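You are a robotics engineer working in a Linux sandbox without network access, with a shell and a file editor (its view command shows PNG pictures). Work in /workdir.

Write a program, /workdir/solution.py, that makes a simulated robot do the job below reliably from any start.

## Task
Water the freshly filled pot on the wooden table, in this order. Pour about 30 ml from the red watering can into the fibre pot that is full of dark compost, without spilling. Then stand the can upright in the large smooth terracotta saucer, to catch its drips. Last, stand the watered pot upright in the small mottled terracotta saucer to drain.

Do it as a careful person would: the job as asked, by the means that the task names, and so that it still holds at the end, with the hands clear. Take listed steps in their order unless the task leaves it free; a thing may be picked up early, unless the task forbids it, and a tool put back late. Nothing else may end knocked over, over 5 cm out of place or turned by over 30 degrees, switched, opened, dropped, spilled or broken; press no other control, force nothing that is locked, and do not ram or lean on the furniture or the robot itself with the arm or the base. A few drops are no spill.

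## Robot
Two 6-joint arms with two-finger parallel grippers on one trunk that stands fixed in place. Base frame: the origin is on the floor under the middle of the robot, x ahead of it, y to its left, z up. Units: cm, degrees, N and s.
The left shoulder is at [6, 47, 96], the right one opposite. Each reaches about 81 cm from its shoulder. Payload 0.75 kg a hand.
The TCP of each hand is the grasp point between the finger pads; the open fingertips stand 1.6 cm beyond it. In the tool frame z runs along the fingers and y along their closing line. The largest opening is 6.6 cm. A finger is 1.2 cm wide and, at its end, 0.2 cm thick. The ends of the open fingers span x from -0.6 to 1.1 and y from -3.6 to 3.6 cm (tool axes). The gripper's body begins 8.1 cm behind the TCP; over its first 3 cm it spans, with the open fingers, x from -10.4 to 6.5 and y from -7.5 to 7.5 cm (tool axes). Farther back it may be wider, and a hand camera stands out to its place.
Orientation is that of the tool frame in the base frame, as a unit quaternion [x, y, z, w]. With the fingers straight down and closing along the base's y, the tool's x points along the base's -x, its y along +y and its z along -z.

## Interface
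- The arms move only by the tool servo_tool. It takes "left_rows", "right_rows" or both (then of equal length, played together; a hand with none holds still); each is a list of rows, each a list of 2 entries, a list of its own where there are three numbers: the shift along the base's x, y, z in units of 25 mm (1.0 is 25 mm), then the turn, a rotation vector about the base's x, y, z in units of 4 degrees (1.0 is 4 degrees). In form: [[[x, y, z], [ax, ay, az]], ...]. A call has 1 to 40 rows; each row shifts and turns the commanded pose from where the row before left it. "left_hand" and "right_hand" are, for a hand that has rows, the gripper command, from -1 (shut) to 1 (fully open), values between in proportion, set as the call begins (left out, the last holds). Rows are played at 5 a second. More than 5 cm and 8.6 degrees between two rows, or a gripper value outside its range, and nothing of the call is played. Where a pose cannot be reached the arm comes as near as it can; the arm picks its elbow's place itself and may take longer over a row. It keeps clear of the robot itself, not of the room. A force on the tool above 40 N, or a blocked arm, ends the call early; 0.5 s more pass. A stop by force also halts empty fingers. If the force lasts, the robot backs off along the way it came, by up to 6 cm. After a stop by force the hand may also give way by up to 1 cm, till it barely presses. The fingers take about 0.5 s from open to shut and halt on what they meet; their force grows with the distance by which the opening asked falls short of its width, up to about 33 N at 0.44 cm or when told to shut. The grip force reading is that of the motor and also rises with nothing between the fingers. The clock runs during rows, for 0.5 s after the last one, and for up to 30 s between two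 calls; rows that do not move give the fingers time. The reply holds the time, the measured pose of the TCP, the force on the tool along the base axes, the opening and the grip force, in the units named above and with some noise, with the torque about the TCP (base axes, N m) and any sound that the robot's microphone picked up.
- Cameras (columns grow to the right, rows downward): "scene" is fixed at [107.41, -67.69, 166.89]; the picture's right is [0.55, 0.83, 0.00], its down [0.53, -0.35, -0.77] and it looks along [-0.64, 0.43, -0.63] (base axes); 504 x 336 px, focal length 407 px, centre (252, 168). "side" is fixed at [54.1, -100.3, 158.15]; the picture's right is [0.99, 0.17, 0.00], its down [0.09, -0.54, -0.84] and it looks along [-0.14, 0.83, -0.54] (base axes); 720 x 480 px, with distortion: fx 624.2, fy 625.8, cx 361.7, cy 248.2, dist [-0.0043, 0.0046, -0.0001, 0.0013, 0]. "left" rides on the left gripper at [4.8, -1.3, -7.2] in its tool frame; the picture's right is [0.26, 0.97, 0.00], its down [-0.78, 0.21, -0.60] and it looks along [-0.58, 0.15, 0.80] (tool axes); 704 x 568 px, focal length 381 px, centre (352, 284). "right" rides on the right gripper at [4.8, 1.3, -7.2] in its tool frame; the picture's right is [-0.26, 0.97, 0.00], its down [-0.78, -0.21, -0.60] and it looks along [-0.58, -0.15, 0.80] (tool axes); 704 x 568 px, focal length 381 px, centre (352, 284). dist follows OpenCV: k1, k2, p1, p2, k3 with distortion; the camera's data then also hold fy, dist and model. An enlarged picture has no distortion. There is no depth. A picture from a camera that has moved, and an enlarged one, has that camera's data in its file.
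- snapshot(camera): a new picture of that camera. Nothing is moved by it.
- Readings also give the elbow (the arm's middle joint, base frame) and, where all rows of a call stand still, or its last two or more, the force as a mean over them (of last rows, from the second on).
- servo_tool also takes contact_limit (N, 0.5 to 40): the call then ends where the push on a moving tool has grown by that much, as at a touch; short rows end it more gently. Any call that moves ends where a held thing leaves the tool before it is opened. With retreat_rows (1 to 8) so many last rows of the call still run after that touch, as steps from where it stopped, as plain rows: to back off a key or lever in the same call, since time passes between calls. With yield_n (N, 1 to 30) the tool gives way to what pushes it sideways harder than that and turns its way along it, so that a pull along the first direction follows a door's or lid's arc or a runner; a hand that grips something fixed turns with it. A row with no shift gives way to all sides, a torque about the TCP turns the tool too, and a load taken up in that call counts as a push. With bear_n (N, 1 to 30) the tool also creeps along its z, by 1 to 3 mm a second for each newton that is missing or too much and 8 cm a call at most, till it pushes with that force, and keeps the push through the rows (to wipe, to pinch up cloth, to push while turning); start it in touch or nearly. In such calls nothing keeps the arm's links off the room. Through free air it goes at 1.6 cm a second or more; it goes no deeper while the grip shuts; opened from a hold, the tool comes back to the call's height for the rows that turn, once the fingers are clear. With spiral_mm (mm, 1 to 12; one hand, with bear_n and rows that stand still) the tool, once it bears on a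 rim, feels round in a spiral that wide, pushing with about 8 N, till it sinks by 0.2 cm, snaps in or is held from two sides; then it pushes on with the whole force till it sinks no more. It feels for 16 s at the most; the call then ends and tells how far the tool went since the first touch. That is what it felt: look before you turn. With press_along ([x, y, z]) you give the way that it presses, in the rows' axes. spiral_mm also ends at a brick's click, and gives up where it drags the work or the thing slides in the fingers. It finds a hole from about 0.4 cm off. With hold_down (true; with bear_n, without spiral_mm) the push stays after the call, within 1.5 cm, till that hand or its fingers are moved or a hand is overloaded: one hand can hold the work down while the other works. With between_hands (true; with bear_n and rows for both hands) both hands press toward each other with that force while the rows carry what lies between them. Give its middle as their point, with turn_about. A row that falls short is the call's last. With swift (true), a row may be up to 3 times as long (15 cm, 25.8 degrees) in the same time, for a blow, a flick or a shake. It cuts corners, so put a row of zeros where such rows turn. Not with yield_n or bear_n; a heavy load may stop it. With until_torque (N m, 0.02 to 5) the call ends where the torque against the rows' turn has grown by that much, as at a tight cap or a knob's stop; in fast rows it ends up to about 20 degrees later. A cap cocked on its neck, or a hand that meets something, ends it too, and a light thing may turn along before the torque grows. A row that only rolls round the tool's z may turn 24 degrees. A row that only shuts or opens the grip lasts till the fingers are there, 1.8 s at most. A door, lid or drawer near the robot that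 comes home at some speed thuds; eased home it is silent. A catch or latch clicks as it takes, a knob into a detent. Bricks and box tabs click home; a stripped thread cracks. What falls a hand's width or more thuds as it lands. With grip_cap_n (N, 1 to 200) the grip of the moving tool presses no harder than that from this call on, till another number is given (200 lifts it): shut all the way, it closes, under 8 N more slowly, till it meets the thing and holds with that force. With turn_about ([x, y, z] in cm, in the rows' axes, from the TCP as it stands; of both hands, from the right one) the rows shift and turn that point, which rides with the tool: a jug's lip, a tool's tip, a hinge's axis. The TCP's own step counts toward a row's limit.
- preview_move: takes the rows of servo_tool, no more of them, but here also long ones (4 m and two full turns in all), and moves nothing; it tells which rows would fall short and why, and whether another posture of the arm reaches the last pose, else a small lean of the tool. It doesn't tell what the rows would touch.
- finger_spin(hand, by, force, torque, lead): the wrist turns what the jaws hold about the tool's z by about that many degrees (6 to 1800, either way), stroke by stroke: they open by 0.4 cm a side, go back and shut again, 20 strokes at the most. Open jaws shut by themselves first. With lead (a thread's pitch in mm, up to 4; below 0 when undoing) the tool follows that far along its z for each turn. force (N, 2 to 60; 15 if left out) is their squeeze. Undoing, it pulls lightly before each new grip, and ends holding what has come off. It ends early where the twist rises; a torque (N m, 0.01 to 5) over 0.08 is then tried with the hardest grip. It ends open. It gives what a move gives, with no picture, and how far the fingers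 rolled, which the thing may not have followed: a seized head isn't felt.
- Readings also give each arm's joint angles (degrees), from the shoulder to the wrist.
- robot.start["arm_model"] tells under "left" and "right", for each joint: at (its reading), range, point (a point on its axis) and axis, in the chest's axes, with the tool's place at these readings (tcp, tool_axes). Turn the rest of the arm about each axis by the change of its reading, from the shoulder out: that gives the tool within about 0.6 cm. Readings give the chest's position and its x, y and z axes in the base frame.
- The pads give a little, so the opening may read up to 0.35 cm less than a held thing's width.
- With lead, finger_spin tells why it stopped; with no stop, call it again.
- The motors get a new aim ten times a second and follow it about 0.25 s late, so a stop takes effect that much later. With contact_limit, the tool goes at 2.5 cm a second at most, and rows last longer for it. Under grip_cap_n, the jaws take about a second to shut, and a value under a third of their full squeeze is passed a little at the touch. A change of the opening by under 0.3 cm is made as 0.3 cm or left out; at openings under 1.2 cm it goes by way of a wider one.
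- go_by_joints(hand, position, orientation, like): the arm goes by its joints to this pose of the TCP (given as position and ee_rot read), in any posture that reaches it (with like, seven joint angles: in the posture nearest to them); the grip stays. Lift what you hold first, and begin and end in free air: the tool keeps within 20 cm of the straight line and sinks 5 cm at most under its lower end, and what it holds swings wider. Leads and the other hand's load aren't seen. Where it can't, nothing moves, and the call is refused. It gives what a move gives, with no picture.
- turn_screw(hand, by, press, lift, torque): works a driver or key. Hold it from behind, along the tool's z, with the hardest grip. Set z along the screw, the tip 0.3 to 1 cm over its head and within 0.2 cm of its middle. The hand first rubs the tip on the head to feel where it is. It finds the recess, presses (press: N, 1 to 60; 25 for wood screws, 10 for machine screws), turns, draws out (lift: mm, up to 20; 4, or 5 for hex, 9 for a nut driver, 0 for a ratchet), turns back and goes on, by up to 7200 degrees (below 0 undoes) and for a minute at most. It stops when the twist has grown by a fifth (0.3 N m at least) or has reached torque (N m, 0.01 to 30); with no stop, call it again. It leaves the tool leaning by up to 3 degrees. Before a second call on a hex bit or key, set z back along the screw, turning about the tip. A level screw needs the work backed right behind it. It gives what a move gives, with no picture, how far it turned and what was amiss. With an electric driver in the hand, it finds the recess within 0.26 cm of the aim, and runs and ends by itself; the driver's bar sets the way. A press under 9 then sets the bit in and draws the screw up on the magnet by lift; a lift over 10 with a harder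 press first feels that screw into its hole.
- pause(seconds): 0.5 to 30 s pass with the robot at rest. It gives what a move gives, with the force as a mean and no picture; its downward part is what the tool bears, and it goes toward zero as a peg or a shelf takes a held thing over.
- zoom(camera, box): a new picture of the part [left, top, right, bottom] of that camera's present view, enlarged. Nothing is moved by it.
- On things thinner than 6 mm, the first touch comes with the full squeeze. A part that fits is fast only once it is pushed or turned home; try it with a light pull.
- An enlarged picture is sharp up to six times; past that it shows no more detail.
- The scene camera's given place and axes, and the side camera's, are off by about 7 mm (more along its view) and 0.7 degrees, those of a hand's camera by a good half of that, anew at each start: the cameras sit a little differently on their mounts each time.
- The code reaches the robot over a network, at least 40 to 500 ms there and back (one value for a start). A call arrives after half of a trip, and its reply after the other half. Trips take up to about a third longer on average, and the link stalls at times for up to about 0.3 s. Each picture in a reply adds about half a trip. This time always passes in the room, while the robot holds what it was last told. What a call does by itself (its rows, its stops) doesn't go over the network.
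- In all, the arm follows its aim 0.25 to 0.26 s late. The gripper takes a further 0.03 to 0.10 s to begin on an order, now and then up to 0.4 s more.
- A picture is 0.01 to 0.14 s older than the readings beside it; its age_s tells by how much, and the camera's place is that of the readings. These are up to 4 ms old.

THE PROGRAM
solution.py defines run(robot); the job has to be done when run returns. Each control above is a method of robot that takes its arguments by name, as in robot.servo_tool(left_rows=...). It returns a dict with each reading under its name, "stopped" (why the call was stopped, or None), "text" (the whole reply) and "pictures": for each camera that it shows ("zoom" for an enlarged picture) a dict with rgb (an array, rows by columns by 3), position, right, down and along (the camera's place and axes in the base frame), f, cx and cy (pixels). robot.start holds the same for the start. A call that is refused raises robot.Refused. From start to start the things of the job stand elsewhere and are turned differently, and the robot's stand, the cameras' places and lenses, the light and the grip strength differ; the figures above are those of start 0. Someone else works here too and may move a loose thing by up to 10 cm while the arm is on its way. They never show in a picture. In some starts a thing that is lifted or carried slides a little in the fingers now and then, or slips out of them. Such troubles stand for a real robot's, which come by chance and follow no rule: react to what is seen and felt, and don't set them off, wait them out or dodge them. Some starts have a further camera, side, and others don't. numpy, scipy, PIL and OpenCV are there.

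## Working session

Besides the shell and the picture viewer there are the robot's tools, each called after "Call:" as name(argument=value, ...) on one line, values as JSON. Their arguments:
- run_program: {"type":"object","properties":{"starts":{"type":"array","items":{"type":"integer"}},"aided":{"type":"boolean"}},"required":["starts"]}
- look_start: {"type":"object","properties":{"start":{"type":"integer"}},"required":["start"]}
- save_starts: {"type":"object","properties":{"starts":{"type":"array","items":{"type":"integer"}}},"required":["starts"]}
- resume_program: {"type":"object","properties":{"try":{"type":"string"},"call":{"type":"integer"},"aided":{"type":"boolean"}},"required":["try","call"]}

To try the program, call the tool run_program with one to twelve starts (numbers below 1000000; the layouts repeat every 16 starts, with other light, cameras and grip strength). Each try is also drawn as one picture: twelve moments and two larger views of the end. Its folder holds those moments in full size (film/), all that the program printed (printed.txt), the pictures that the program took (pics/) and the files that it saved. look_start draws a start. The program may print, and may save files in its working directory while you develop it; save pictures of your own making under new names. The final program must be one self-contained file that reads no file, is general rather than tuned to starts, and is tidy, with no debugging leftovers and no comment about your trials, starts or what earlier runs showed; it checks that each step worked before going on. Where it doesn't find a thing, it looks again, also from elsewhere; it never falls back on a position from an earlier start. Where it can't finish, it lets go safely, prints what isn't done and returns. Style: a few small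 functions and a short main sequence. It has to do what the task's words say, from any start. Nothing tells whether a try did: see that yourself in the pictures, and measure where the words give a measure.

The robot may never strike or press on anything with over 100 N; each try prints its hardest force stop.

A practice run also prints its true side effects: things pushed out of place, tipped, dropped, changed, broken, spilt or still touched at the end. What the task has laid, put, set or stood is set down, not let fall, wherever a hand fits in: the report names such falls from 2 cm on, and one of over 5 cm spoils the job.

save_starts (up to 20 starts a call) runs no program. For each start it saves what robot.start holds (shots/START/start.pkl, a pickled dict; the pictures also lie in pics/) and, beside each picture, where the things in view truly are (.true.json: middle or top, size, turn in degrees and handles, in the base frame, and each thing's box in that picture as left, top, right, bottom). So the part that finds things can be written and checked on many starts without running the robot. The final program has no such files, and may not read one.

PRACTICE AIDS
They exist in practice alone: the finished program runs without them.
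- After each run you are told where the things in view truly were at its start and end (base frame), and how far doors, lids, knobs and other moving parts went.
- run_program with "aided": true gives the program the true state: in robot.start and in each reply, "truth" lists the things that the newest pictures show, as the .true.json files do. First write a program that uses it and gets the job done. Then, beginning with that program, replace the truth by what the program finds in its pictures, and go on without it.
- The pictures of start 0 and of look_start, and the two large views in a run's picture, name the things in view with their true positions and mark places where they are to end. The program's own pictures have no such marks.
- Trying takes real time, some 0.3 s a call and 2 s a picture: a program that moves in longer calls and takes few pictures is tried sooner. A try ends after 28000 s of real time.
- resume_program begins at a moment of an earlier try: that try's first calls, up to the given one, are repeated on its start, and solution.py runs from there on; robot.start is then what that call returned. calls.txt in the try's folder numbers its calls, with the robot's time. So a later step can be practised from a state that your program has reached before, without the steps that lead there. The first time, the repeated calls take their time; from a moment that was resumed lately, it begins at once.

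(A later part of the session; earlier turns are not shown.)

```bash
cd /workdir && cat src/f_job.py; cat dev/dbg.py
```

```text
# ---------------------------------------------------------------- finding things

class Job:
    """The two arms, where the things stand, and how far the work has come."""

    def __init__(self, robot):
        readings = dict(robot.start)
        self.robot, self.places, self.poured, self.setbacks = robot, {}, 0.0, 0
        self.left, self.right = Arm(robot, 'left', readings), Arm(robot, 'right', readings)
        self.fixed = {camera: View(picture) for camera, picture in robot.start['pictures'].items()
                      if camera not in ('left', 'right')}

    def other(self, arm):
        return self.left if arm is self.right else self.right


def locate(view, thing, guess, reach=11):
    """The thing's pose in the view, near the guess."""
    slack = (2, 2, 2, 6, 6, 6)
    T, score = max((fit(view, thing, T, slack) for T in (guess, slide_onto(view, thing, guess, reach))),
                   key=lambda result: result[1])
    T, score = fit(view, thing, T, slack)
    if score < thing.sure:
        raise Setback(f'the {thing.name} does not show where it should')
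    return T


def enlarged(job, camera, view, thing, T):
    """A view of that camera that the thing about fills."""
    middle, size = carry(T, thing.middle), np.array(view.shape[::-1])
    half = size / size[1] * min(view.f * (0.6 * thing.size[0] + 3) / view.depth(middle), size[1] / 2)
    centre = np.clip(view.project(middle), half, size - half)
    box = np.clip(np.r_[centre - half, centre + half], 0, np.r_[size, size])
    return View(job.robot.zoom(camera=camera, box=box.tolist())['pictures']['zoom'])


def outlooks(job):
    """Views of the table: from the fixed cameras, then from a free hand at several places."""
    for camera in job.fixed:
        yield camera, View(job.robot.snapshot(camera=camera)['pictures'][camera]), (3, 3, 0.3, 0.7, 0.7, 20)
    for arm, y in ((job.left, 10), (job.right, -20), (job.left, -15), (job.right, 5), (job.left, 30)):
        if arm.hold is None:
            spot = shift(WORK_AREA[:, 0].mean() - 5, y, TABLE)
            with contextlib.suppress(Setback):
                watch(job, arm, carry(spot, oval(20, 20, 0)), spot, (-0.3, 0, 1), 0.2)
                yield arm.name, arm.look(), (3, 3, 2, 5, 5, 20)
            travel(job, arm, arm.parked)


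def find(job, thing):
    """Looks for the thing till it is found, and notes where it stands."""
    for camera, view, slack in outlooks(job):
        found = [fit(enlarged(job, camera, view, thing, T), thing, T, slack) for T in guesses(view, thing)]
        T, score = max(found, key=lambda result: result[1], default=(None, 0))
        if score > thing.sure:
            job.places[thing] = shift(*T[:2, 3], thing.rest) @ turn(z=heading(T) if thing is CAN else 0)
            return job.places[thing]
    raise Setback(f'the {thing.name} was not found')


# ---------------------------------------------------------------- handling things

def travel(job, arm, goal):
    if abs(goal - arm.aim).max() > 1:
        for q in plan_travel(job, arm, goal):
            arm.jump(q)


def watch(job, arm, points, frame, direction, spread, sweep=()):
    """Brings the free arm's camera to a view of the points, clear of the other arm's coming postures."""
    other = job.other(arm)
    keep_off = np.vstack([other.bulk(q) for q in [other.aim, *sweep[::2]]])
    for q in plan_view(job, arm, points, frame, direction, spread, keep_off):
        with contextlib.suppress(Setback):
            return travel(job, arm, q)
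    raise Setback(f'the {arm.name} camera has no view of the work')


def load_pose(arm):
    if not arm.holds():
        raise Setback(f'the {arm.grip.thing.name} is not in the hand')
    return arm.pose() @ arm.hold


def close_in(arm, place, grasp):
    """Takes the open hand to the grasp, with a look at each halt; gives the thing's pose by the arm's readings."""
    thing = arm.grip.thing
    seen = locate(arm.look(), thing, place)
    for back, _ in APPROACH[1:] + APPROACH[-1:]:
        if distance(seen, place) > 7:
            break
        if back < 0:
            arm.fingers(arm.grip.opening)
        goal = seen @ grasp @ shift(z=-back)
        arm.move(goal)
        seen = locate(arm.look(), thing, seen)
        off = distance(goal, seen @ grasp @ shift(z=-back))
        if off > 1.5 + 0.3 * back:
            break
        if back < 0 and off < 0.6:
            return seen
    raise Setback(f'the {thing.name} has moved')


def pick(job, arm, grip):
    """Takes the thing and lifts it."""
    thing = grip.thing
    place = find(job, thing)
    travel(job, job.other(arm), job.other(arm).parked)
    grasp, q = plan_grasp(job, arm, grip)
    travel(job, arm, q)
    arm.grip = grip
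    seen = close_in(arm, place, grasp)
    arm.fingers(-1, grip_cap_n=grip.force)
    arm.hold, arm.origin = inv(arm.pose()) @ seen, seen
    arm.bias = inv(shift(*seen[:2, 3], thing.rest) @ turn(z=heading(seen))) @ seen
    arm.play(arm.line(arm.aim, [shift(z=0.2) @ load_pose(arm)], arm.hold) * 4, weight_share=1)
    arm.move(shift(z=grip.lift) @ seen, arm.hold)
    load_pose(arm)


def let_go(arm):
    """Opens the hand and draws it back from the thing."""
    arm.hold = None
    arm.fingers(arm.grip.opening, grip_cap_n=200)
    arm.grip = None
    arm.play(arm.line(arm.aim, drawn_back(arm.tool(arm.aim)), step=1.2))
    arm.fingers(1)


def set_down(arm, seat):
    """Lowers the load onto the seat, lets that take its weight, and lets go."""
    arm.play(arm.line(arm.aim, [shift(z=-0.25) @ seat], arm.hold, step=0.25))
    arm.play([arm.aim] * 6, weight_share=0)
    let_go(arm)


class Sighting:
    """Repeated looks from one place at an arm's load and at the thing that it is brought to."""

    def __init__(self, job, watcher, arm, target):
        self.watcher, self.arm, self.target = watcher, arm, target
        self.offset, self.place, self.seen = np.eye(4), job.places[target], None
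        self.look()

    def look(self):
        self.view = self.watcher.look()
        believed = load_pose(self.arm)
        self.load = locate(self.view, self.arm.grip.thing, self.offset @ believed)
        self.offset = self.load @ inv(believed)
        guess = shift(*(self.load - believed)[:3, 3]) @ self.place if self.seen is None else self.seen
        self.seen = locate(self.view, self.target, guess)

    def aim(self, up=None):
        """The target's frame, turned as the load is, where the arm has to take it to be."""
        axes = axes_from(self.seen[:3, 2] if up is None else up, self.load[:3, 1])
        return inv(self.offset) @ pose(axes, self.seen[:3, 3])


def bring(job, arm, goal):
    """Moves the load a short way to the goal, provided that the other arm is not in the way."""
    if distance(goal, load_pose(arm)) > 11 or clearance(job, arm, arm.line(arm.aim, [goal], arm.hold), [POT]) < 1:
        raise Setback(f'the {arm.grip.thing.name} cannot be brought to its place')
    arm.move(goal, arm.hold, step=0.8)


# ---------------------------------------------------------------- the steps

def vertical(job, sighting):
    """The vertical as the watching camera has it, carried over from the fixed cameras by way of the can."""
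    believed, ups = load_pose(job.right), []
    for camera, view in job.fixed.items():
        with contextlib.suppress(Setback):
            ups.append(locate(enlarged(job, camera, view, CAN, believed), CAN, believed)[2, :3])
    return sighting.load[:3, :3] @ unit(np.mean(ups or [(believed @ inv(job.right.bias))[2, :3]], axis=0))


def line_up(job, sighting, tilt, up=None):
    """Brings the can to rest at this tilt with its lip over the pot."""
    for _ in range(6):
        goal, can = sighting.aim(up) @ pouring(tilt), load_pose(job.right)
        off = distance(goal @ shift(*CAN_LIP), can @ shift(*CAN_LIP))
        if off < 0.6 and np.linalg.norm(step_between(goal, can)[1]) < 2:
            return
        bring(job, job.right, shift(z=0.8 if off > 2 else 0) @ goal)
        sighting.look()
    raise Setback('the spout does not come to rest over the pot')


def steady_volume(sighting, up):
    """The ml in the can, from looks that agree."""
    volumes = []
    while len(volumes) < 2 or len(volumes) < 5 and abs(volumes[-1] - volumes[-2]) > 1.2:
        sighting.look()
        volumes.append(water_volume(sighting.view, sighting.load, up))
    return np.median(volumes)


def burst(arm, pot, rest, tilt, seconds):
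    """Tilts the can from rest, holds it there and tilts it back, all in one call."""
    tilts = [*np.linspace(rest, tilt, 7), *[tilt] * round(seconds * 5), *np.linspace(tilt, rest, 6)[1:]]
    path = [arm.line(arm.aim, [pot @ pouring(angle)], arm.hold)[-1] for angle in tilts]
    arm.play(path + path[-1:] * 3)


def dose(job, sighting):
    """Pours in bursts, reading the waterline after each, till the pot has had its share."""
    up, head, rate = vertical(job, sighting), 1.0, 6.0
    rest = tilt_for(water_volume(sighting.view, sighting.load, up), 0) - 6
    line_up(job, sighting, rest, up)
    volume = steady_volume(sighting, up)
    while job.poured < DOSE - DOSE_SLACK:
        if head > 2.5:
            raise Setback('the water does not flow')
        line_up(job, sighting, rest, up)
        seconds = np.clip(min(DOSE - job.poured, 13) / rate - 0.4, 0, 3)
        before, expected = job.poured, rate * (seconds + 0.4)
        job.poured += expected
        burst(job.right, sighting.aim(up), rest, tilt_for(volume, head), seconds)
        left = steady_volume(sighting, up)
        flowed, volume = volume - left, left
        job.poured = before + flowed
        if flowed < 0.3 * expected:
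            head += 0.3
        elif flowed > 4:
            rate = flowed / (seconds + 0.4)


def water_pot(job):
    arm, watcher = job.right, job.left
    if job.poured > DOSE - DOSE_SLACK:
        return
    find(job, POT)
    if arm.hold is None:
        pick(job, arm, CAN_GRIP)
        find(job, POT)
    _, pot, path = plan_pour(job, arm, arm.aim, arm.hold)
    arm.play(path)
    arm.move(pot @ shift(z=2) @ pouring(POUR_TILTS[0]) @ arm.bias, arm.hold)
    resting = pot @ pouring(POUR_TILTS[1])
    points = np.vstack([carry(resting, [*oval(3.7, 2.6, CAN_MOUTH, 8), CAN_LIP, [9, 0, 5.6], [0, 4, 1], [0, -4, 1]]),
                        carry(pot, oval(3, 3, POT_TOP, 4))])
    sweep = arm.line(arm.aim, [pot @ pouring(tilt) @ arm.bias for tilt in POUR_TILTS], arm.hold)
    watch(job, watcher, points, resting @ shift(z=CAN_MOUTH), (0.08, 0.53, 1), (0.1, 0.03, 0), sweep)
    sighting = Sighting(job, watcher, arm, POT)
    line_up(job, sighting, POUR_TILTS[0])
    with contextlib.suppress(Setback):
        watcher.move(sighting.offset @ sighting.aim() @ inv(pot) @ watcher.tool(watcher.aim))
    sighting.look()
    dose(job, sighting)
    withdraw(job)


def stand(job, arm, grip, saucer):
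    """Stands the thing in the saucer and sees that it stands there."""
    thing, watcher, floor = grip.thing, job.other(arm), shift(z=SAUCER_FLOOR * saucer.size[2])
    if arm.hold is None:
        pick(job, arm, grip)
    seat, path, sweep = plan_seat(job, arm, (find(job, saucer) @ floor)[:3, 3])
    arm.play(path)
    facing = pose(axes_from(UP, np.cross(UP, watcher.shoulder - seat[:3, 3])), carry(seat, [0, 0, 4]))
    points = np.vstack([carry(seat, thing.balls[:, :3]), carry(job.places[saucer], saucer.balls[:, :3])])
    watch(job, watcher, points, facing, (1, 0, 0.9), (0.1, 0.4, 0.2), sweep)
    sighting, height = Sighting(job, watcher, arm, saucer), grip.lift - 0.5
    for _ in range(7):
        seat = sighting.aim() @ floor
        off = np.linalg.norm((inv(seat) @ load_pose(arm))[:2, 3])
        if height < 1.5 and off < 0.35:
            break
        height = 1.0 if off < 0.7 else max(height, 2.5)
        bring(job, arm, seat @ shift(z=height))
        sighting.look()
    else:
        raise Setback(f'the {thing.name} does not come to rest over the {saucer.name}')
    set_down(arm, seat)
    job.places[thing] = job.places[saucer] @ floor @ turn(z=heading(seat))
    view = watcher.look()
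    stands = inv(locate(view, saucer, sighting.seen) @ floor) @ locate(view, thing, sighting.offset @ seat)
    if lean(stands) > 8 or np.linalg.norm(stands[:3, 3]) > 2:
        raise Setback(f'the {thing.name} does not stand well in the {saucer.name}')
    withdraw(job)


def withdraw(job):
    """Brings a load upright and clear of the table, and the free hands out of the way."""
    job.left.call(job.robot.pause, seconds=0.5)
    for arm in (job.left, job.right):
        if arm.holds():
            T = arm.tool(arm.aim) @ arm.hold
            level = shift(*T[:2, 3], arm.grip.thing.rest + arm.grip.lift) @ turn(z=heading(T)) @ arm.bias
            arm.move(level, arm.hold)
        elif arm.grip:
            let_go(arm)
    for arm in (job.left, job.right):
        if arm.hold is None:
            travel(job, arm, arm.parked)


def put_back(job, arm):
    """Stands the load where it was taken from."""
    centre = job.places[POT if arm.grip.thing is CAN else CAN][:3, 3]
    over = shift(z=arm.grip.lift) @ arm.origin
    arm.play(arm.line(arm.aim, arc(load_pose(arm), over, centre), arm.hold))
    set_down(arm, arm.origin)
    withdraw(job)


def attempt(job, step):
    """Tries the step a few times; tells why it failed, or None."""
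    for _ in range(5):
        try:
            return step()
        except Setback as setback:
            trouble = setback
            job.setbacks += 1
            print(f'Setback: {trouble}.')
            with contextlib.suppress(Setback):
                withdraw(job)
    return trouble


def run(robot):
    job = Job(robot)
    steps = [('watering the pot', lambda: water_pot(job)),
             ('standing the can in the large saucer', lambda: stand(job, job.right, CAN_GRIP, LARGE_SAUCER)),
             ('standing the pot in the small saucer', lambda: stand(job, job.left, POT_GRIP, SMALL_SAUCER))]
    for number, (_, step) in enumerate(steps):
        trouble = attempt(job, step)
        if trouble:
            for arm in (job.left, job.right):
                if arm.holds():
                    attempt(job, lambda: put_back(job, arm))
            print(f'Not done, as {trouble}: ' + ', '.join(name for name, _ in steps[number:]) + '.')
            return
    print(f'Done: {job.poured:.0f} ml poured, and the can and the pot stand in their saucers.')


# ---- development logging
import pickle, time, traceback
np.set_printoptions(suppress=True, linewidth=200, precision=2)
_N = [0]; _J = []
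_print = print
def print(*a, **k):
    with open('log.txt', 'a') as f: _print(*a, file=f)
    if str(a[0]).startswith(('Setback', 'Done', 'Not done')): _print(_now(), *a)
def _show(T): return f"{T[:3,3].round(2)} ypr {Rotation.from_matrix(T[:3,:3]).as_euler('ZYX',degrees=True).round(1)}"
def _now(): return '%6.1f' % _J[-1].left.readings['time'] if _J else ''
def _wrap(name, after, owner=None):
    f = getattr(owner, name) if owner else globals()[name]
    def g(*a, **k):
        try: r = f(*a, **k)
        except Setback as e:
            if name not in ('line',): print(_now(), name, 'FAILS', e)
            raise
        t = after(r, *a, **k)
        if t: print(_now(), name, t)
        return r
    setattr(owner, name, g) if owner else globals().__setitem__(name, g)
_wrap('__init__', lambda r, job, robot: _J.append(job), Job)
_last = {}
_fit = fit
def fit(view, thing, guess, slack):
    T, sc = _fit(view, thing, guess, slack); _last.update(T=T, sc=sc); _last.setdefault('all', []).append(round(float(sc), 2)); return T, sc
_V = View.__init__
def _vinit(self, picture):
    _V(self, picture); self.n = _N[0]; _N[0] += 1
    self.raw = picture
View.__init__ = _vinit
_locate = locate
_LOG = []
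def locate(view, thing, guess, *a, **k):
    _last['all'] = []
    try: return _locate(view, thing, guess, *a, **k)
    finally:
        T = _last['T']; print(_now(), f'  see#{view.n} {thing.name[:7]}', _show(T), _last['all'], 'off %.1f d %.0f' % (distance(T, guess), view.depth(T[:3, 3])))
        _LOG.append((view.n, thing.name, guess, T, view.eye)); pickle.dump(_LOG, open('log.pkl', 'wb'))
        if not hasattr(view, 'im'):
            view.im = np.array(view.raw['rgb'])[..., ::-1].copy()
            cv2.imwrite(f'v{view.n:03d}_raw.png', view.im); pickle.dump({k: v for k, v in view.raw.items() if k != 'rgb'}, open(f'v{view.n:03d}.pkl', 'wb'))
        try:
            for where, layer in contours(view, thing, T):
                X, o = where(T); u, n = on_picture(view, X, o); d, ok = edge_offsets(layer, u, n, 3)
                for p, good in zip(u, ok & (abs(d) < 1.5)): cv2.circle(view.im, tuple(int(c) for c in np.clip(p - .5, -99, 999).round()), 1, (255, 255, 0) if good else (255, 0, 255), -1)
        except Exception: pass
        cv2.imwrite(f'v{view.n:03d}.jpg', view.im)
_find = find
def find(job, thing):
    _last['all'] = []; r = _find(job, thing); print(_now(), 'find', thing.name, r[:2, 3], '%.0f' % heading(r), _last['all']); return r
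_wrap('plan_grasp', lambda r, job, arm, grip: f'{_show(r[0])} q {r[1].round()}')
_wrap('plan_seat', lambda r, *a: f'{_show(r[0])} q {r[1][-1].round()}')
_wrap('watch', lambda r, job, arm, pts, frame, *a: f'{arm.aim.round()} eye {carry(inv(frame), (arm.pose() @ arm.camera)[:3, 3]).round()}')
_wrap('pick', lambda r, job, arm, grip: f"width {arm.read('grip_width')} force {arm.read('grasp_force')} tool in thing {_show(inv(arm.hold))} bias {_show(arm.bias)} mount {arm.mount_error} {arm.mount_score:.2f}")
_wrap('vertical', lambda r, job, s: f'{r.round(3)} by pot {s.seen[:3,2].round(3)} by arm {(s.load[:3,:3] @ (load_pose(s.arm) @ inv(s.arm.bias))[2,:3]).round(3)}')
def _wv(r, view, can, up):
    e = carry(inv(can), view.eye) - [0, 0, 11.1]; X = waterline(view, can); h = X @ (up @ can[:3, :3]); k = abs(h - np.median(h)) < .25
    return f'V {r:.1f} tilt {lean(can, up):.1f} lat {np.degrees(np.arctan2(e[1], e[2])):.0f} fwd {np.degrees(np.arctan2(e[0], e[2])):.0f} n {k.sum()}/{len(X)} x {X[k,0].min():.1f}..{X[k,0].max():.1f} slope {np.degrees(np.polyfit(X[k,0], h[k], 1)[0]):.1f}'
_wrap('water_volume', _wv)
_wrap('steady_volume', lambda r, s, up: f'{r:.1f} lip {carry(inv(s.aim(up)) @ load_pose(s.arm), CAN_LIP)}')
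_wrap('burst', lambda r, arm, pot, rest, tilt, sec: f'rest {rest:.1f} tilt {tilt:.1f} s {sec:.2f} poured~ {_J[-1].poured:.1f}')
_wrap('bring', lambda r, job, arm, goal: f'err {np.concatenate(step_between(goal, load_pose(arm)))} width {arm.read("grip_width")}')
_wrap('set_down', lambda r, arm, seat: _show(seat))
_wrap('aim', lambda r, s, *a: None if s.target is POT else 'load in target ' + _show(inv(r) @ load_pose(s.arm)), Sighting)
_run = run
def run(robot):
    t = time.process_time()
    try: _run(robot)
    except Exception: traceback.print_exc(file=__import__('sys').stdout)
    print(_now(), 'cpu %.0f' % (time.process_time() - t), 'views', _N[0])
```

Call:
run_program(starts=[3,0])

```text
start 3: the program ran to its end; ended at 295 s after 244 calls; force stops 0; side effects: none; picture: runs/020_start3/film.png
truly, at the start (base frame, cm): small watering can middle [62.0, -25.3, 93.3], turned 90.0 degrees; filled fibre pot middle [58.7, 5.4, 89.5], turned 136.0 degrees; plant saucer middle [46.9, -25.2, 86.4], turned 77.0 degrees; plant saucer middle [61.5, 24.6, 86.0], turned 8.0 degrees; plant mister trigger middle [47.3, -89.5, 103.0], turned to -0.0 degrees (shut 0.0, open 20.0); wooden plant label middle [47.9, 19.6, 85.7], turned 165.0 degrees; wooden plant label middle [48.0, 19.6, 85.5], turned 165.0 degrees; wooden plant label middle [47.9, 19.6, 85.3], turned 165.0 degrees; wooden plant label middle [47.9, 19.6, 85.1], turned 166.0 degrees; plant mister middle [50.0, -88.0, 96.2], turned 30.0 degrees; wooden pot tamper middle [47.0, 35.0, 88.3], turned 90.0 degrees; bamboo tray middle [61.6, 5.4, 86.1], turned 92.0 degrees
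truly, at the end (base frame, cm): small watering can middle [51.3, -26.3, 94.1], turned 166.0 degrees; filled fibre pot middle [60.6, 23.7, 88.5], turned 149.0 degrees; plant saucer middle [46.9, -25.2, 86.4], turned 77.0 degrees; plant saucer middle [61.5, 24.6, 86.0], turned 8.0 degrees; wooden pot tamper middle [47.0, 35.0, 88.3], turned 90.0 degrees; empty fibre pot middle [47.5, 45.0, 87.9], turned 150.0 degrees; kitchen roll middle [51.0, 61.0, 96.5], turned 90.0 degrees; wooden plant label middle [47.9, 19.6, 85.7], turned 165.0 degrees; wooden plant label middle [48.0, 19.6, 85.5], turned 165.0 degrees; wooden plant label middle [47.9, 19.6, 85.3], turned 165.0 degrees; wooden plant label middle [47.9, 19.6, 85.1], turned 166.0 degrees; lid middle [61.5, 52.5, 90.6], turned 90.0 degrees; jar of coriander seed middle [61.5, 52.5, 87.9], turned 90.0 degrees; steel seed scoop middle [65.5, 33.5, 85.4], turned -5.0 degrees
truly, parts that move: plant mister trigger turns from 0 (shut) to 20 (open) degrees: -0 at the start, -0 to -0 on the way, -0 at the end
 192.5 Setback: the filled pot does not show where it should.
 206.9 Setback: the filled pot does not show where it should.
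 221.7 Setback: the filled pot does not show where it should.
 243.2 Setback: the filled pot does not show where it should.
 294.7 Done: 30 ml poured, and the can and the pot stand in their saucers.

start 0: the program ran to its end; ended at 324 s after 227 calls; force stops 0; side effects: none; picture: runs/020_start0/film.png
truly, at the start (base frame, cm): small watering can middle [66.8, -15.3, 93.3], turned -114.0 degrees; filled fibre pot middle [58.7, 10.4, 89.5], turned 136.0 degrees; plant saucer middle [46.1, -28.2, 86.4], turned -178.0 degrees; plant saucer middle [58.6, 27.7, 86.0], turned -180.0 degrees; plant mister middle [50.0, -83.0, 96.2], turned 30.0 degrees; wooden plant label middle [47.9, 24.6, 85.7], turned 165.0 degrees; wooden plant label middle [48.0, 24.6, 85.5], turned 165.0 degrees; wooden plant label middle [47.9, 24.6, 85.3], turned 165.0 degrees; wooden plant label middle [47.9, 24.6, 85.1], turned 166.0 degrees; bamboo tray middle [61.6, 10.4, 86.1], turned 92.0 degrees; wooden pot tamper middle [47.0, 40.0, 88.3], turned 90.0 degrees
truly, at the end (base frame, cm): small watering can middle [46.3, -23.8, 94.1], turned -90.0 degrees; filled fibre pot middle [58.7, 10.7, 89.5], turned 135.0 degrees; plant saucer middle [46.1, -28.2, 86.4], turned -178.0 degrees; plant saucer middle [58.6, 27.7, 86.0], turned -180.0 degrees; wooden pot tamper middle [47.0, 40.0, 88.3], turned 90.0 degrees; empty fibre pot middle [47.5, 50.0, 87.9], turned 150.0 degrees; wooden plant label middle [47.9, 24.6, 85.7], turned 165.0 degrees; wooden plant label middle [48.0, 24.6, 85.5], turned 165.0 degrees; wooden plant label middle [47.9, 24.6, 85.3], turned 165.0 degrees; wooden plant label middle [47.9, 24.6, 85.1], turned 166.0 degrees; kitchen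 roll middle [51.0, 66.0, 96.5], turned 90.0 degrees; lid middle [61.5, 57.5, 90.6], turned 90.0 degrees; steel seed scoop middle [65.5, 38.5, 85.4], turned -5.0 degrees
 219.9 Setback: the filled pot does not show where it should.
 235.2 Setback: the filled pot does not show where it should.
 254.6 Setback: the filled pot does not show where it should.
 275.1 Setback: the filled pot does not show where it should.
 291.6 Setback: the filled pot does not show where it should.
 324.0 Not done, as the filled pot does not show where it should: standing the pot in the small saucer.
```

```bash
cd /workdir && cat runs/020_start3/log.txt | cut -c1-200; ls runs/020_start3 | head -30; cat runs/020_start3/printed.txt | tail -5
```

```text
   0.0 find filled pot [58.09  4.62] 0 [0.8, 0.0]
   0.0 find watering can [ 61.4  -21.65] -90 [0.99, 0.68, 0.44]
   3.7 plan_grasp [-2.9  0.  15.8] ypr [  0. -16. -90.] q [  53.   16.  119.   62.  -64. -145.]
  15.6   see#11 waterin [ 61.59 -23.82  84.71] ypr [-92.9   0.2  -0.7] [0.15, 0.84, 0.83] off 2.2 d 17
  19.0   see#12 waterin [ 61.82 -23.37  84.92] ypr [-92.6   0.4  -1. ] [0.88, 0.88, 0.88] off 0.5 d 15
  21.1   see#13 waterin [ 61.6  -22.91  84.97] ypr [-93.4   0.7  -2.8] [0.95, 0.95, 0.95] off 0.5 d 11
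  26.0   see#14 waterin [ 61.69 -22.43  84.88] ypr [-92.5   1.3  -2. ] [0.98, 0.98, 0.98] off 0.5 d 7
  33.2 pick width 0.66 force 33.3 tool in thing [-2.63  0.46 15.85] ypr [ -0.6 -15.8 -90.9] bias [ 0.    0.   -0.12] ypr [ 0.   1.3 -2. ] mount [ 0.17 -0.02  0.63] 1.00
  33.2 find filled pot [58.48  5.8 ] 0 [0.19, 0.0, 0.71, 0.16, 0.0]
  50.2 watch [-31.  17.  57. -11.  69. 165.] eye [ 1. 14. 26.]
  50.2   see#22 waterin [38.67  6.06 90.11] ypr [-0.7 12.5  0.1] [0.98, 0.98, 0.98] off 2.1 d 38
  50.2   see#22 filled  [59.01  6.75 87.26] ypr [ 0.  -0.8  2.1] [0.58, 0.78, 0.76] off 2.5 d 37
  54.7 bring err [ 0.14  0.02  0.02 -0.19 -0.57  0.1 ] width 0.53
  54.7   see#23 waterin [38.06  6.89 90.66] ypr [-0.2 13.7  2. ] [0.96, 0.96, 0.96] off 0.1 d 38
  54.7   see#23 filled  [59.01  6.68 87.13] ypr [ 0.1 -0.6  1.5] [0.69, 0.66, 0.69] off 0.1 d 37
  59.3   see#24 waterin [38.14  6.94 90.71] ypr [-0.1 13.6  2. ] [0.95, 0.95, 0.95] off 0.1 d 38
  59.3   see#24 filled  [59.04  6.77 87.31] ypr [ 0.1 -1.   1.2] [0.72, 0.72, 0.7] off 0.2 d 37
  59.3   see#25 waterin [37.06  5.37 90.95] ypr [ 1.  15.5 -1.8] [0.93, 0.93, 0.93] off 1.8 d 124
  59.3   see#26 waterin [37.54  6.44 92.03] ypr [-0.  14.4 -0.3] [0.88, 0.86, 0.87] off 0.7 d 98
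  59.3 vertical [-0.02 -0.05  1.  ] by pot [-0.02 -0.02  1.  ] by arm [-0.05 -0.    1.  ]
  59.3 water_volume V 265.6 tilt 15.0 lat 28 fwd 15 n 64/64 x -4.4..0.6 slope 0.9
  62.9 bring err [ 0.11 -0.    0.01 -0.2  -0.33 -0.26] width 0.53
  62.9   see#27 waterin [36.89  6.75 92.14] ypr [-0.3 22.8  2.8] [0.96, 0.96, 0.96] off 0.2 d 37
  62.9   see#27 filled  [59.06  6.8  87.31] ypr [ 0.1 -1.3  1.9] [0.67, 0.71, 0.69] off 0.0 d 37
  65.2 bring err [ 0.3  -0.04 -0.11 -0.14  0.05 -0.5 ] width 0.53
  65.2   see#28 waterin [36.98  7.07 91.4 ] ypr [-0.7 23.2  3. ] [0.98, 0.98, 0.98] off 0.1 d 37
  65.2   see#28 filled  [59.03  6.73 87.28] ypr [ 0.1 -0.6  1.1] [0.69, 0.69, 0.7] off 0.1 d 37
  65.2   see#29 waterin [36.98  7.07 91.38] ypr [-0.7 23.2  3. ] [0.98, 0.98, 0.98] off 0.0 d 37
  65.2   see#29 filled  [59.03  6.73 87.3 ] ypr [ 0.1 -0.6  0.8] [0.68, 0.68, 0.69] off 0.0 d 37
  65.2 water_volume V 268.0 tilt 24.5 lat 29 fwd 4 n 77/77 x -3.6..2.4 slope 0.3
  65.2   see#30 waterin [36.98  7.06 91.36] ypr [-0.7 23.2  3. ] [0.98, 0.98, 0.98] off 0.0 d 37
  65.2   see#30 filled  [59.03  6.77 87.4 ] ypr [ 0.1 -0.8  0.8] [0.69, 0.67, 0.69] off 0.1 d 37
  65.2 water_volume V 267.9 tilt 24.5 lat 29 fwd 4 n 77/77 x -3.6..2.4 slope 0.1
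  65.2 steady_volume 267.9 lip [-0.84 -0.2  10.04]
  72.6 burst rest 24.4 tilt 33.2 s 1.77 poured~ 13.0
  72.6   see#31 waterin [36.92  7.14 91.73] ypr [-1.1 22.9  3.2] [0.94, 0.94, 0.94] off 0.0 d 37
  72.6   see#31 filled  [59.03  6.76 87.26] ypr [ 0.1 -0.9  2. ] [0.67, 0.69, 0.69] off 0.1 d 37
  72.6 water_volume V 267.5 tilt 24.2 lat 30 fwd 5 n 78/78 x -3.6..2.4 slope 0.6
  72.6   see#32 waterin [36.92  7.14 91.75] ypr [-1.1 22.9  3.2] [0.96, 0.96, 0.96] off 0.0 d 37
  72.6   see#32 filled  [59.05  6.75 87.25] ypr [ 0.1 -1.1  2. ] [0.71, 0.69, 0.71] off 0.0 d 37
  72.6 water_volume V 267.0 tilt 24.2 lat 30 fwd 5 n 78/78 x -3.6..2.4 slope 0.4
  72.6 steady_volume 267.2 lip [-0.94 -0.27 10.71]
  79.1 burst rest 24.4 tilt 34.1 s 1.77 poured~ 13.7
  79.1   see#33 waterin [36.96  7.34 91.53] ypr [-1.5 23.1  3. ] [0.97, 0.97, 0.97] off 0.0 d 37
  79.1   see#33 filled  [59.04  6.72 87.27] ypr [ 0.2 -1.   1.3] [0.66, 0.66, 0.66] off 0.0 d 37
  79.1 water_volume V 263.9 tilt 24.4 lat 29 fwd 5 n 78/78 x -3.6..2.4 slope 0.5
  79.1   see#34 waterin [36.96  7.34 91.53] ypr [-1.5 23.1  3. ] [0.96, 0.96, 0.96] off 0.0 d 37
  79.1   see#34 filled  [59.04  6.74 87.27] ypr [ 0.2 -1.   1.4] [0.66, 0.68, 0.68] off 0.0 d 37
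  79.1 water_volume V 264.4 tilt 24.3 lat 29 fwd 5 n 78/78 x -3.5..2.5 slope 0.3
  79.1 steady_volume 264.2 lip [-0.88 -0.19 10.4 ]
  85.8 burst rest 24.4 tilt 35.1 s 1.77 poured~ 16.7
  85.8   see#35 waterin [36.9   7.05 91.53] ypr [-3.1 22.9  2.9] [0.94, 0.94, 0.94] off 0.5 d 37
  85.8   see#35 filled  [59.03  6.76 87.23] ypr [ 0.2 -1.   1.9] [0.74, 0.74, 0.74] off 0.0 d 37
  85.8 water_volume V 258.2 tilt 24.0 lat 31 fwd 4 n 77/77 x -3.3..2.7 slope 0.5
  85.8   see#36 waterin [36.89  7.05 91.54] ypr [-3.2 22.9  2.8] [0.95, 0.95, 0.95] off 0.0 d 37
  85.8   see#36 filled  [59.05  6.75 87.2 ] ypr [ 0.2 -1.1  1.7] [0.71, 0.66, 0.71] off 0.0 d 37
  85.8 water_volume V 258.6 tilt 24.0 lat 31 fwd 4 n 77/77 x -3.4..2.7 slope 0.3
  85.8 steady_volume 258.4 lip [-0.95 -1.08 10.6 ]
  91.0 bring err [-0.2  -0.04 -0.14 -0.08  0.39  0.39] width 0.49
  91.0   see#37 waterin [36.6   8.22 91.33] ypr [-2.7 23.5  3.1] [0.95, 0.95, 0.95] off 0.1 d 37
  91.0   see#37 filled  [59.    6.81 87.42] ypr [ 0.2 -1.1  1.5] [0.72, 0.71, 0.71] off 0.2 d 37
  98.2 burst rest 24.4 tilt 35.3 s 3.00 poured~ 18.6
  98.2   see#38 waterin [36.78  8.16 91.64] ypr [-2.6 23.5  3. ] [0.98, 0.98, 0.98] off 0.0 d 37
  98.2   see#38 filled  [59.06  6.73 87.14] ypr [ 0.2 -1.2  1.8] [0.62, 0.66, 0.68] off 0.3 d 37
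  98.2 water_volume V 243.7 tilt 24.7 lat 29 fwd 4 n 81/82 x -3.6..2.6 slope 0.2
  98.2   see#39 waterin [36.76  8.15 91.64] ypr [-2.6 23.5  3. ] [0.98, 0.98, 0.98] off 0.0 d 37
  98.2   see#39 filled  [59.07  6.71 87.09] ypr [ 0.2 -1.2  1.8] [0.68, 0.69, 0.69] off 0.1 d 37
  98.2 water_volume V 244.3 tilt 24.7 lat 29 fwd 4 n 81/82 x -3.6..2.5 slope 0.4
  98.2 steady_volume 244.0 lip [-1.12  0.21 10.53]
 104.2 burst rest 24.4 tilt 35.8 s 1.04 poured~ 30.0
 104.2   see#40 waterin [36.86  7.94 91.29] ypr [-2.4 23.6  3. ] [0.96, 0.96, 0.96] off 0.0 d 37
 104.2   see#40 filled  [59.06  6.7  87.08] ypr [ 0.2 -0.8  1.4] [0.74, 0.76, 0.74] off 0.0 d 37
 104.2 water_volume V 237.6 tilt 24.8 lat 29 fwd 4 n 81/83 x -3.6..2.7 slope 0.2
 104.2   see#41 waterin [36.85  7.94 91.29] ypr [-2.4 23.6  3. ] [0.97, 0.97, 0.97] off 0.0 d 37
 104.2   see#41 filled  [59.06  6.7  87.12] ypr [ 0.2 -0.9  1.2] [0.75, 0.77, 0.75] off 0.0 d 37
 104.2 water_volume V 237.7 tilt 24.7 lat 29 fwd 4 n 80/82 x -3.6..2.5 slope 0.3
 104.2 steady_volume 237.7 lip [-1.01  0.07 10.13]
 116.0 find large saucer [ 46.42 -25.67] 0 [0.75, 0.13]
 116.0 plan_seat [ 46.42 -25.67  85.8 ] ypr [-15.2   0.    0. ] q [  6.   7. 121. -78. -71. -54.]
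 126.7 watch [-55.  34.  45. -20.  69. -14.] eye [29.  1. 22.]
 126.7   see#45 waterin [ 46.86 -26.87  89.04] ypr [-16.   -2.6  -1.4] [0.98, 0.98, 0.98] off 1.5 d 37
 126.7   see#45 large s [ 47.39 -25.04  85.16] ypr [-0.  -1.9  0.8] [0.82, 0.82, 0.82] off 2.0 d 38
 126.7 aim load in target [ 0.1  -1.82  3.92] ypr [ 0.  -1.  -2.7]
 131.4 bring err [-0.13  0.21  0.29  0.31 -0.12  0.59] width 0.49
 131.4   see#46 waterin [ 47.06 -24.9   90.6 ] ypr [-15.5  -1.4   1.6] [0.98, 0.98, 0.98] off 0.1 d 35
 131.4   see#46 large s [ 47.4  -25.08  85.08] ypr [-0.  -2.1  0.5] [0.82, 0.82, 0.84] off 0.1 d 38
 131.4 aim load in target [-0.19  0.19  5.53] ypr [0.  0.5 0.5]
 135.6 bring err [ 0.13 -0.06  0.08 -0.28 -0.24  0.04] width 0.49
 135.6   see#47 waterin [ 47.25 -24.97  87.02] ypr [-15.2  -2.1   1.1] [0.98, 0.98, 0.98] off 0.3 d 37
 135.6   see#47 large s [ 47.38 -25.08  85.06] ypr [-0.  -1.8  0.3] [0.81, 0.79, 0.79] off 0.0 d 38
 135.6 aim load in target [-0.1   0.1   1.96] ypr [-0.  -0.4  0.3]
 147.9 set_down [ 46.78 -24.09  86.63] ypr [-14.1   2.1  -0.1]
 147.9   see#48 large s [ 47.38 -25.11  85.1 ] ypr [-0.1 -1.8  0.2] [0.85, 0.85, 0.85] off 0.1 d 38
 147.9   see#48 waterin [ 47.56 -25.15  85.85] ypr [-15.   -1.4   1.6] [0.99, 0.99, 0.99] off 0.2 d 38
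 159.3 find filled pot [58.19  5.14] 0 [0.69, 0.0, 0.31]
 159.3 plan_grasp [-0.4  0.   3.1] ypr [180.  48. 180.] q [-58.  30.  70.  47.  59. -75.]
 162.6   see#53 filled  [59.2   5.15 87.4 ] ypr [-0.  -1.7  1.5] [0.24, 0.65, 0.7] off 1.3 d 22
 164.9   see#54 filled  [59.22  5.08 87.12] ypr [ 0.  -0.9  1.8] [0.72, 0.73, 0.72] off 0.3 d 17
 169.9   see#55 filled  [59.03  5.08 87.09] ypr [ 0.  -1.2  1.7] [0.7, 0.69, 0.7] off 0.2 d 14
 177.3   see#56 filled  [58.97  5.07 86.93] ypr [-0.  -0.5  1. ] [0.7, 0.25, 0.7] off 0.2 d 9
 184.7 pick width 5.14 force 4.7 tool in thing [ 0.08 -0.32  4.09] ypr [-179.9   49.2 -179.8] bias [0.   0.   0.43] ypr [-0.  -0.5  1. ] mount [ 0.21 -0.02 -0.06] 0.99
 184.7 find small saucer [61.27 24.86] 0 [0.96]
 184.7 plan_seat [61.27 24.86 85.61] ypr [-0.  0.  0.] q [-30.  27.  88.  51.  30. -67.]
 192.5 watch [37. 46. 46. 62. 48. 43.] eye [28.  5. 20.]
 192.5   see#60 filled  [68.1  19.84 95.02] ypr [-0.2 -2.  -1.7] [0.25, 0.27, 0.28] off 9.8 d 30
Setback: the filled pot does not show where it should.
 200.8 find small saucer [60.82 24.21] 0 [0.91]
 200.8 plan_seat [60.82 24.21 85.61] ypr [-0.  0.  0.] q [-31.  27.  88.  52.  30. -68.]
 206.9 watch [38. 43. 44. 49. 57. 44.] eye [29.  4. 21.]
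 206.9   see#63 filled  [64.49 20.25 94.38] ypr [ 0.8 -7.2 -3. ] [0.25, 0.35, 0.41] off 6.7 d 31
Setback: the filled pot does not show where it should.
 214.9 find small saucer [60.79 24.07] 0 [0.89]
 214.9 plan_seat [60.79 24.07 85.61] ypr [-0.  0.  0.] q [-31.  27.  88.  52.  30. -68.]
 221.7 watch [38. 38. 53. 51. 56. 38.] eye [31.  3. 21.]
 221.7   see#66 filled  [64.01 20.95 94.38] ypr [-0.  -7.8 -0.5] [0.24, 0.34, 0.31] off 5.7 d 33
Setback: the filled pot does not show where it should.
 229.6 find small saucer [60.79 24.07] 0 [0.91]
 229.6 plan_seat [60.79 24.07 85.61] ypr [-0.  0.  0.] q [-31.  27.  88.  52.  30. -68.]
 235.8 watch [42. 48. 49. 53. 28. 59.] eye [23.  4. 17.]
 235.8   see#69 filled  [61.96 25.23 89.87] ypr [0.1 2.  6.5] [0.2, 0.57, 0.6] off 1.7 d 26
 235.8   see#69 small s [62.8  24.01 86.54] ypr [0.  0.2 2.8] [0.8, 0.8, 0.8] off 1.9 d 29
 235.8 aim load in target [-0.85  1.38  3.26] ypr [0.1 1.8 3.7]
 238.4 bring err [ 0.06  0.02  0.13 -0.32 -0.05  0.38] width 5.28
 238.4   see#70 filled  [63.06 24.09 89.98] ypr [0.4 1.7 1.7] [0.59, 0.55, 0.57] off 0.4 d 27
 238.4   see#70 small s [62.84 24.06 86.48] ypr [ 0.  -0.2  3.3] [0.79, 0.79, 0.8] off 0.1 d 29
 238.4 aim load in target [0.24 0.23 3.49] ypr [-0.1  2.  -1.6]
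 243.2 bring err [ 0.1   0.06  0.07  0.28 -0.17  0.42] width 5.28
 243.2   see#71 filled  [62.29 22.92 89.16] ypr [ 0.5 -3.4  5.6] [0.46, 0.21, 0.45] off 1.6 d 26
Setback: the filled pot does not show where it should.
 251.6 find small saucer [60.79 24.08] 0 [0.89]
 251.6 plan_seat [60.79 24.08 85.61] ypr [0.4 0.  0. ] q [-31.  27.  88.  52.  31. -69.]
 257.9 watch [41. 30. 75. 60. 29. 72.] eye [29.  4. 20.]
 257.9   see#74 filled  [62.97 25.66 90.1 ] ypr [1.1 1.5 5.7] [0.28, 0.6, 0.62] off 2.5 d 32
 257.9   see#74 small s [63.04 23.74 86.53] ypr [ 0.  -0.1  2.2] [0.8, 0.8, 0.8] off 2.5 d 35
 257.9 aim load in target [-0.03  2.06  3.49] ypr [0.1 1.7 3.5]
 262.6 bring err [ 0.   -0.15  0.03 -0.2   0.    0.16] width 5.28
 262.6   see#75 filled  [62.42 22.58 90.94] ypr [ 1.  -1.9  3.6] [0.54, 0.4, 0.6] off 1.3 d 30
 262.6   see#75 small s [63.08 23.88 86.48] ypr [ 0.  -0.5  3.4] [0.83, 0.83, 0.83] off 0.2 d 35
 262.6 aim load in target [-0.64 -1.03  4.53] ypr [-0.  -1.4  0.2]
 267.3 bring err [ 0.17  0.15  0.38  0.11 -0.47  0.25] width 5.28
 267.3   see#76 filled  [63.64 24.22 89.93] ypr [1.4 0.5 2.2] [0.53, 0.54, 0.54] off 0.8 d 32
 267.3   see#76 small s [63.02 23.79 86.54] ypr [0.  0.1 2.9] [0.75, 0.75, 0.75] off 0.1 d 35
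 267.3 aim load in target [0.63 0.58 3.36] ypr [-0.   0.4 -0.7]
 271.8 bring err [ 0.02  0.06  0.03  0.22 -0.19  0.16] width 5.28
 271.8   see#77 filled  [62.72 23.39 90.46] ypr [ 1.5 -0.9  4.1] [0.58, 0.56, 0.57] off 0.5 d 31
 271.8   see#77 small s [63.   23.77 86.51] ypr [ 0.  -0.1  2.9] [0.81, 0.81, 0.81] off 0.0 d 35
 271.8 aim load in target [-0.28 -0.18  3.97] ypr [-0.  -0.7  1.2]
 275.6 bring err [ 0.06  0.06  0.17  0.16 -0.26  0.17] width 5.28
 275.6   see#78 filled  [63.31 23.84 87.94] ypr [1.7 0.5 2.2] [0.63, 0.24, 0.63] off 0.4 d 34
 275.6   see#78 small s [63.06 23.86 86.46] ypr [ 0.  -0.2  3.3] [0.76, 0.76, 0.76] off 0.1 d 35
 275.6 aim load in target [0.26 0.07 1.47] ypr [-0.   0.9 -1.1]
 287.4 set_down [61.26 22.89 87.3 ] ypr [ 1.6 -2.3 -1.4]
 287.4   see#79 small s [63.04 23.79 86.5 ] ypr [ 0.  -0.   2.7] [0.73, 0.73, 0.73] off 0.1 d 35
 287.4   see#79 filled  [62.49 23.52 86.42] ypr [1.7 0.7 1.6] [0.84, 0.84, 0.84] off 0.9 d 34
Done: 30 ml poured, and the can and the pot stand in their saucers.
 294.7 cpu 32 views 80
calls.txt
film
film.png
log.pkl
log.txt
pics
printed.txt
solution.py
v011.jpg
v011.pkl
v011_raw.png
v012.jpg
v012.pkl
v012_raw.png
v013.jpg
v013.pkl
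v013_raw.png
v014.jpg
v014.pkl
v014_raw.png
v022.jpg
v022.pkl
v022_raw.png
v023.jpg
v023.pkl
v023_raw.png
v024.jpg
v024.pkl
v024_raw.png
v025.jpg
 192.5 Setback: the filled pot does not show where it should.
 206.9 Setback: the filled pot does not show where it should.
 221.7 Setback: the filled pot does not show where it should.
 243.2 Setback: the filled pot does not show where it should.
 294.7 Done: 30 ml poured, and the can and the pot stand in their saucers.
```

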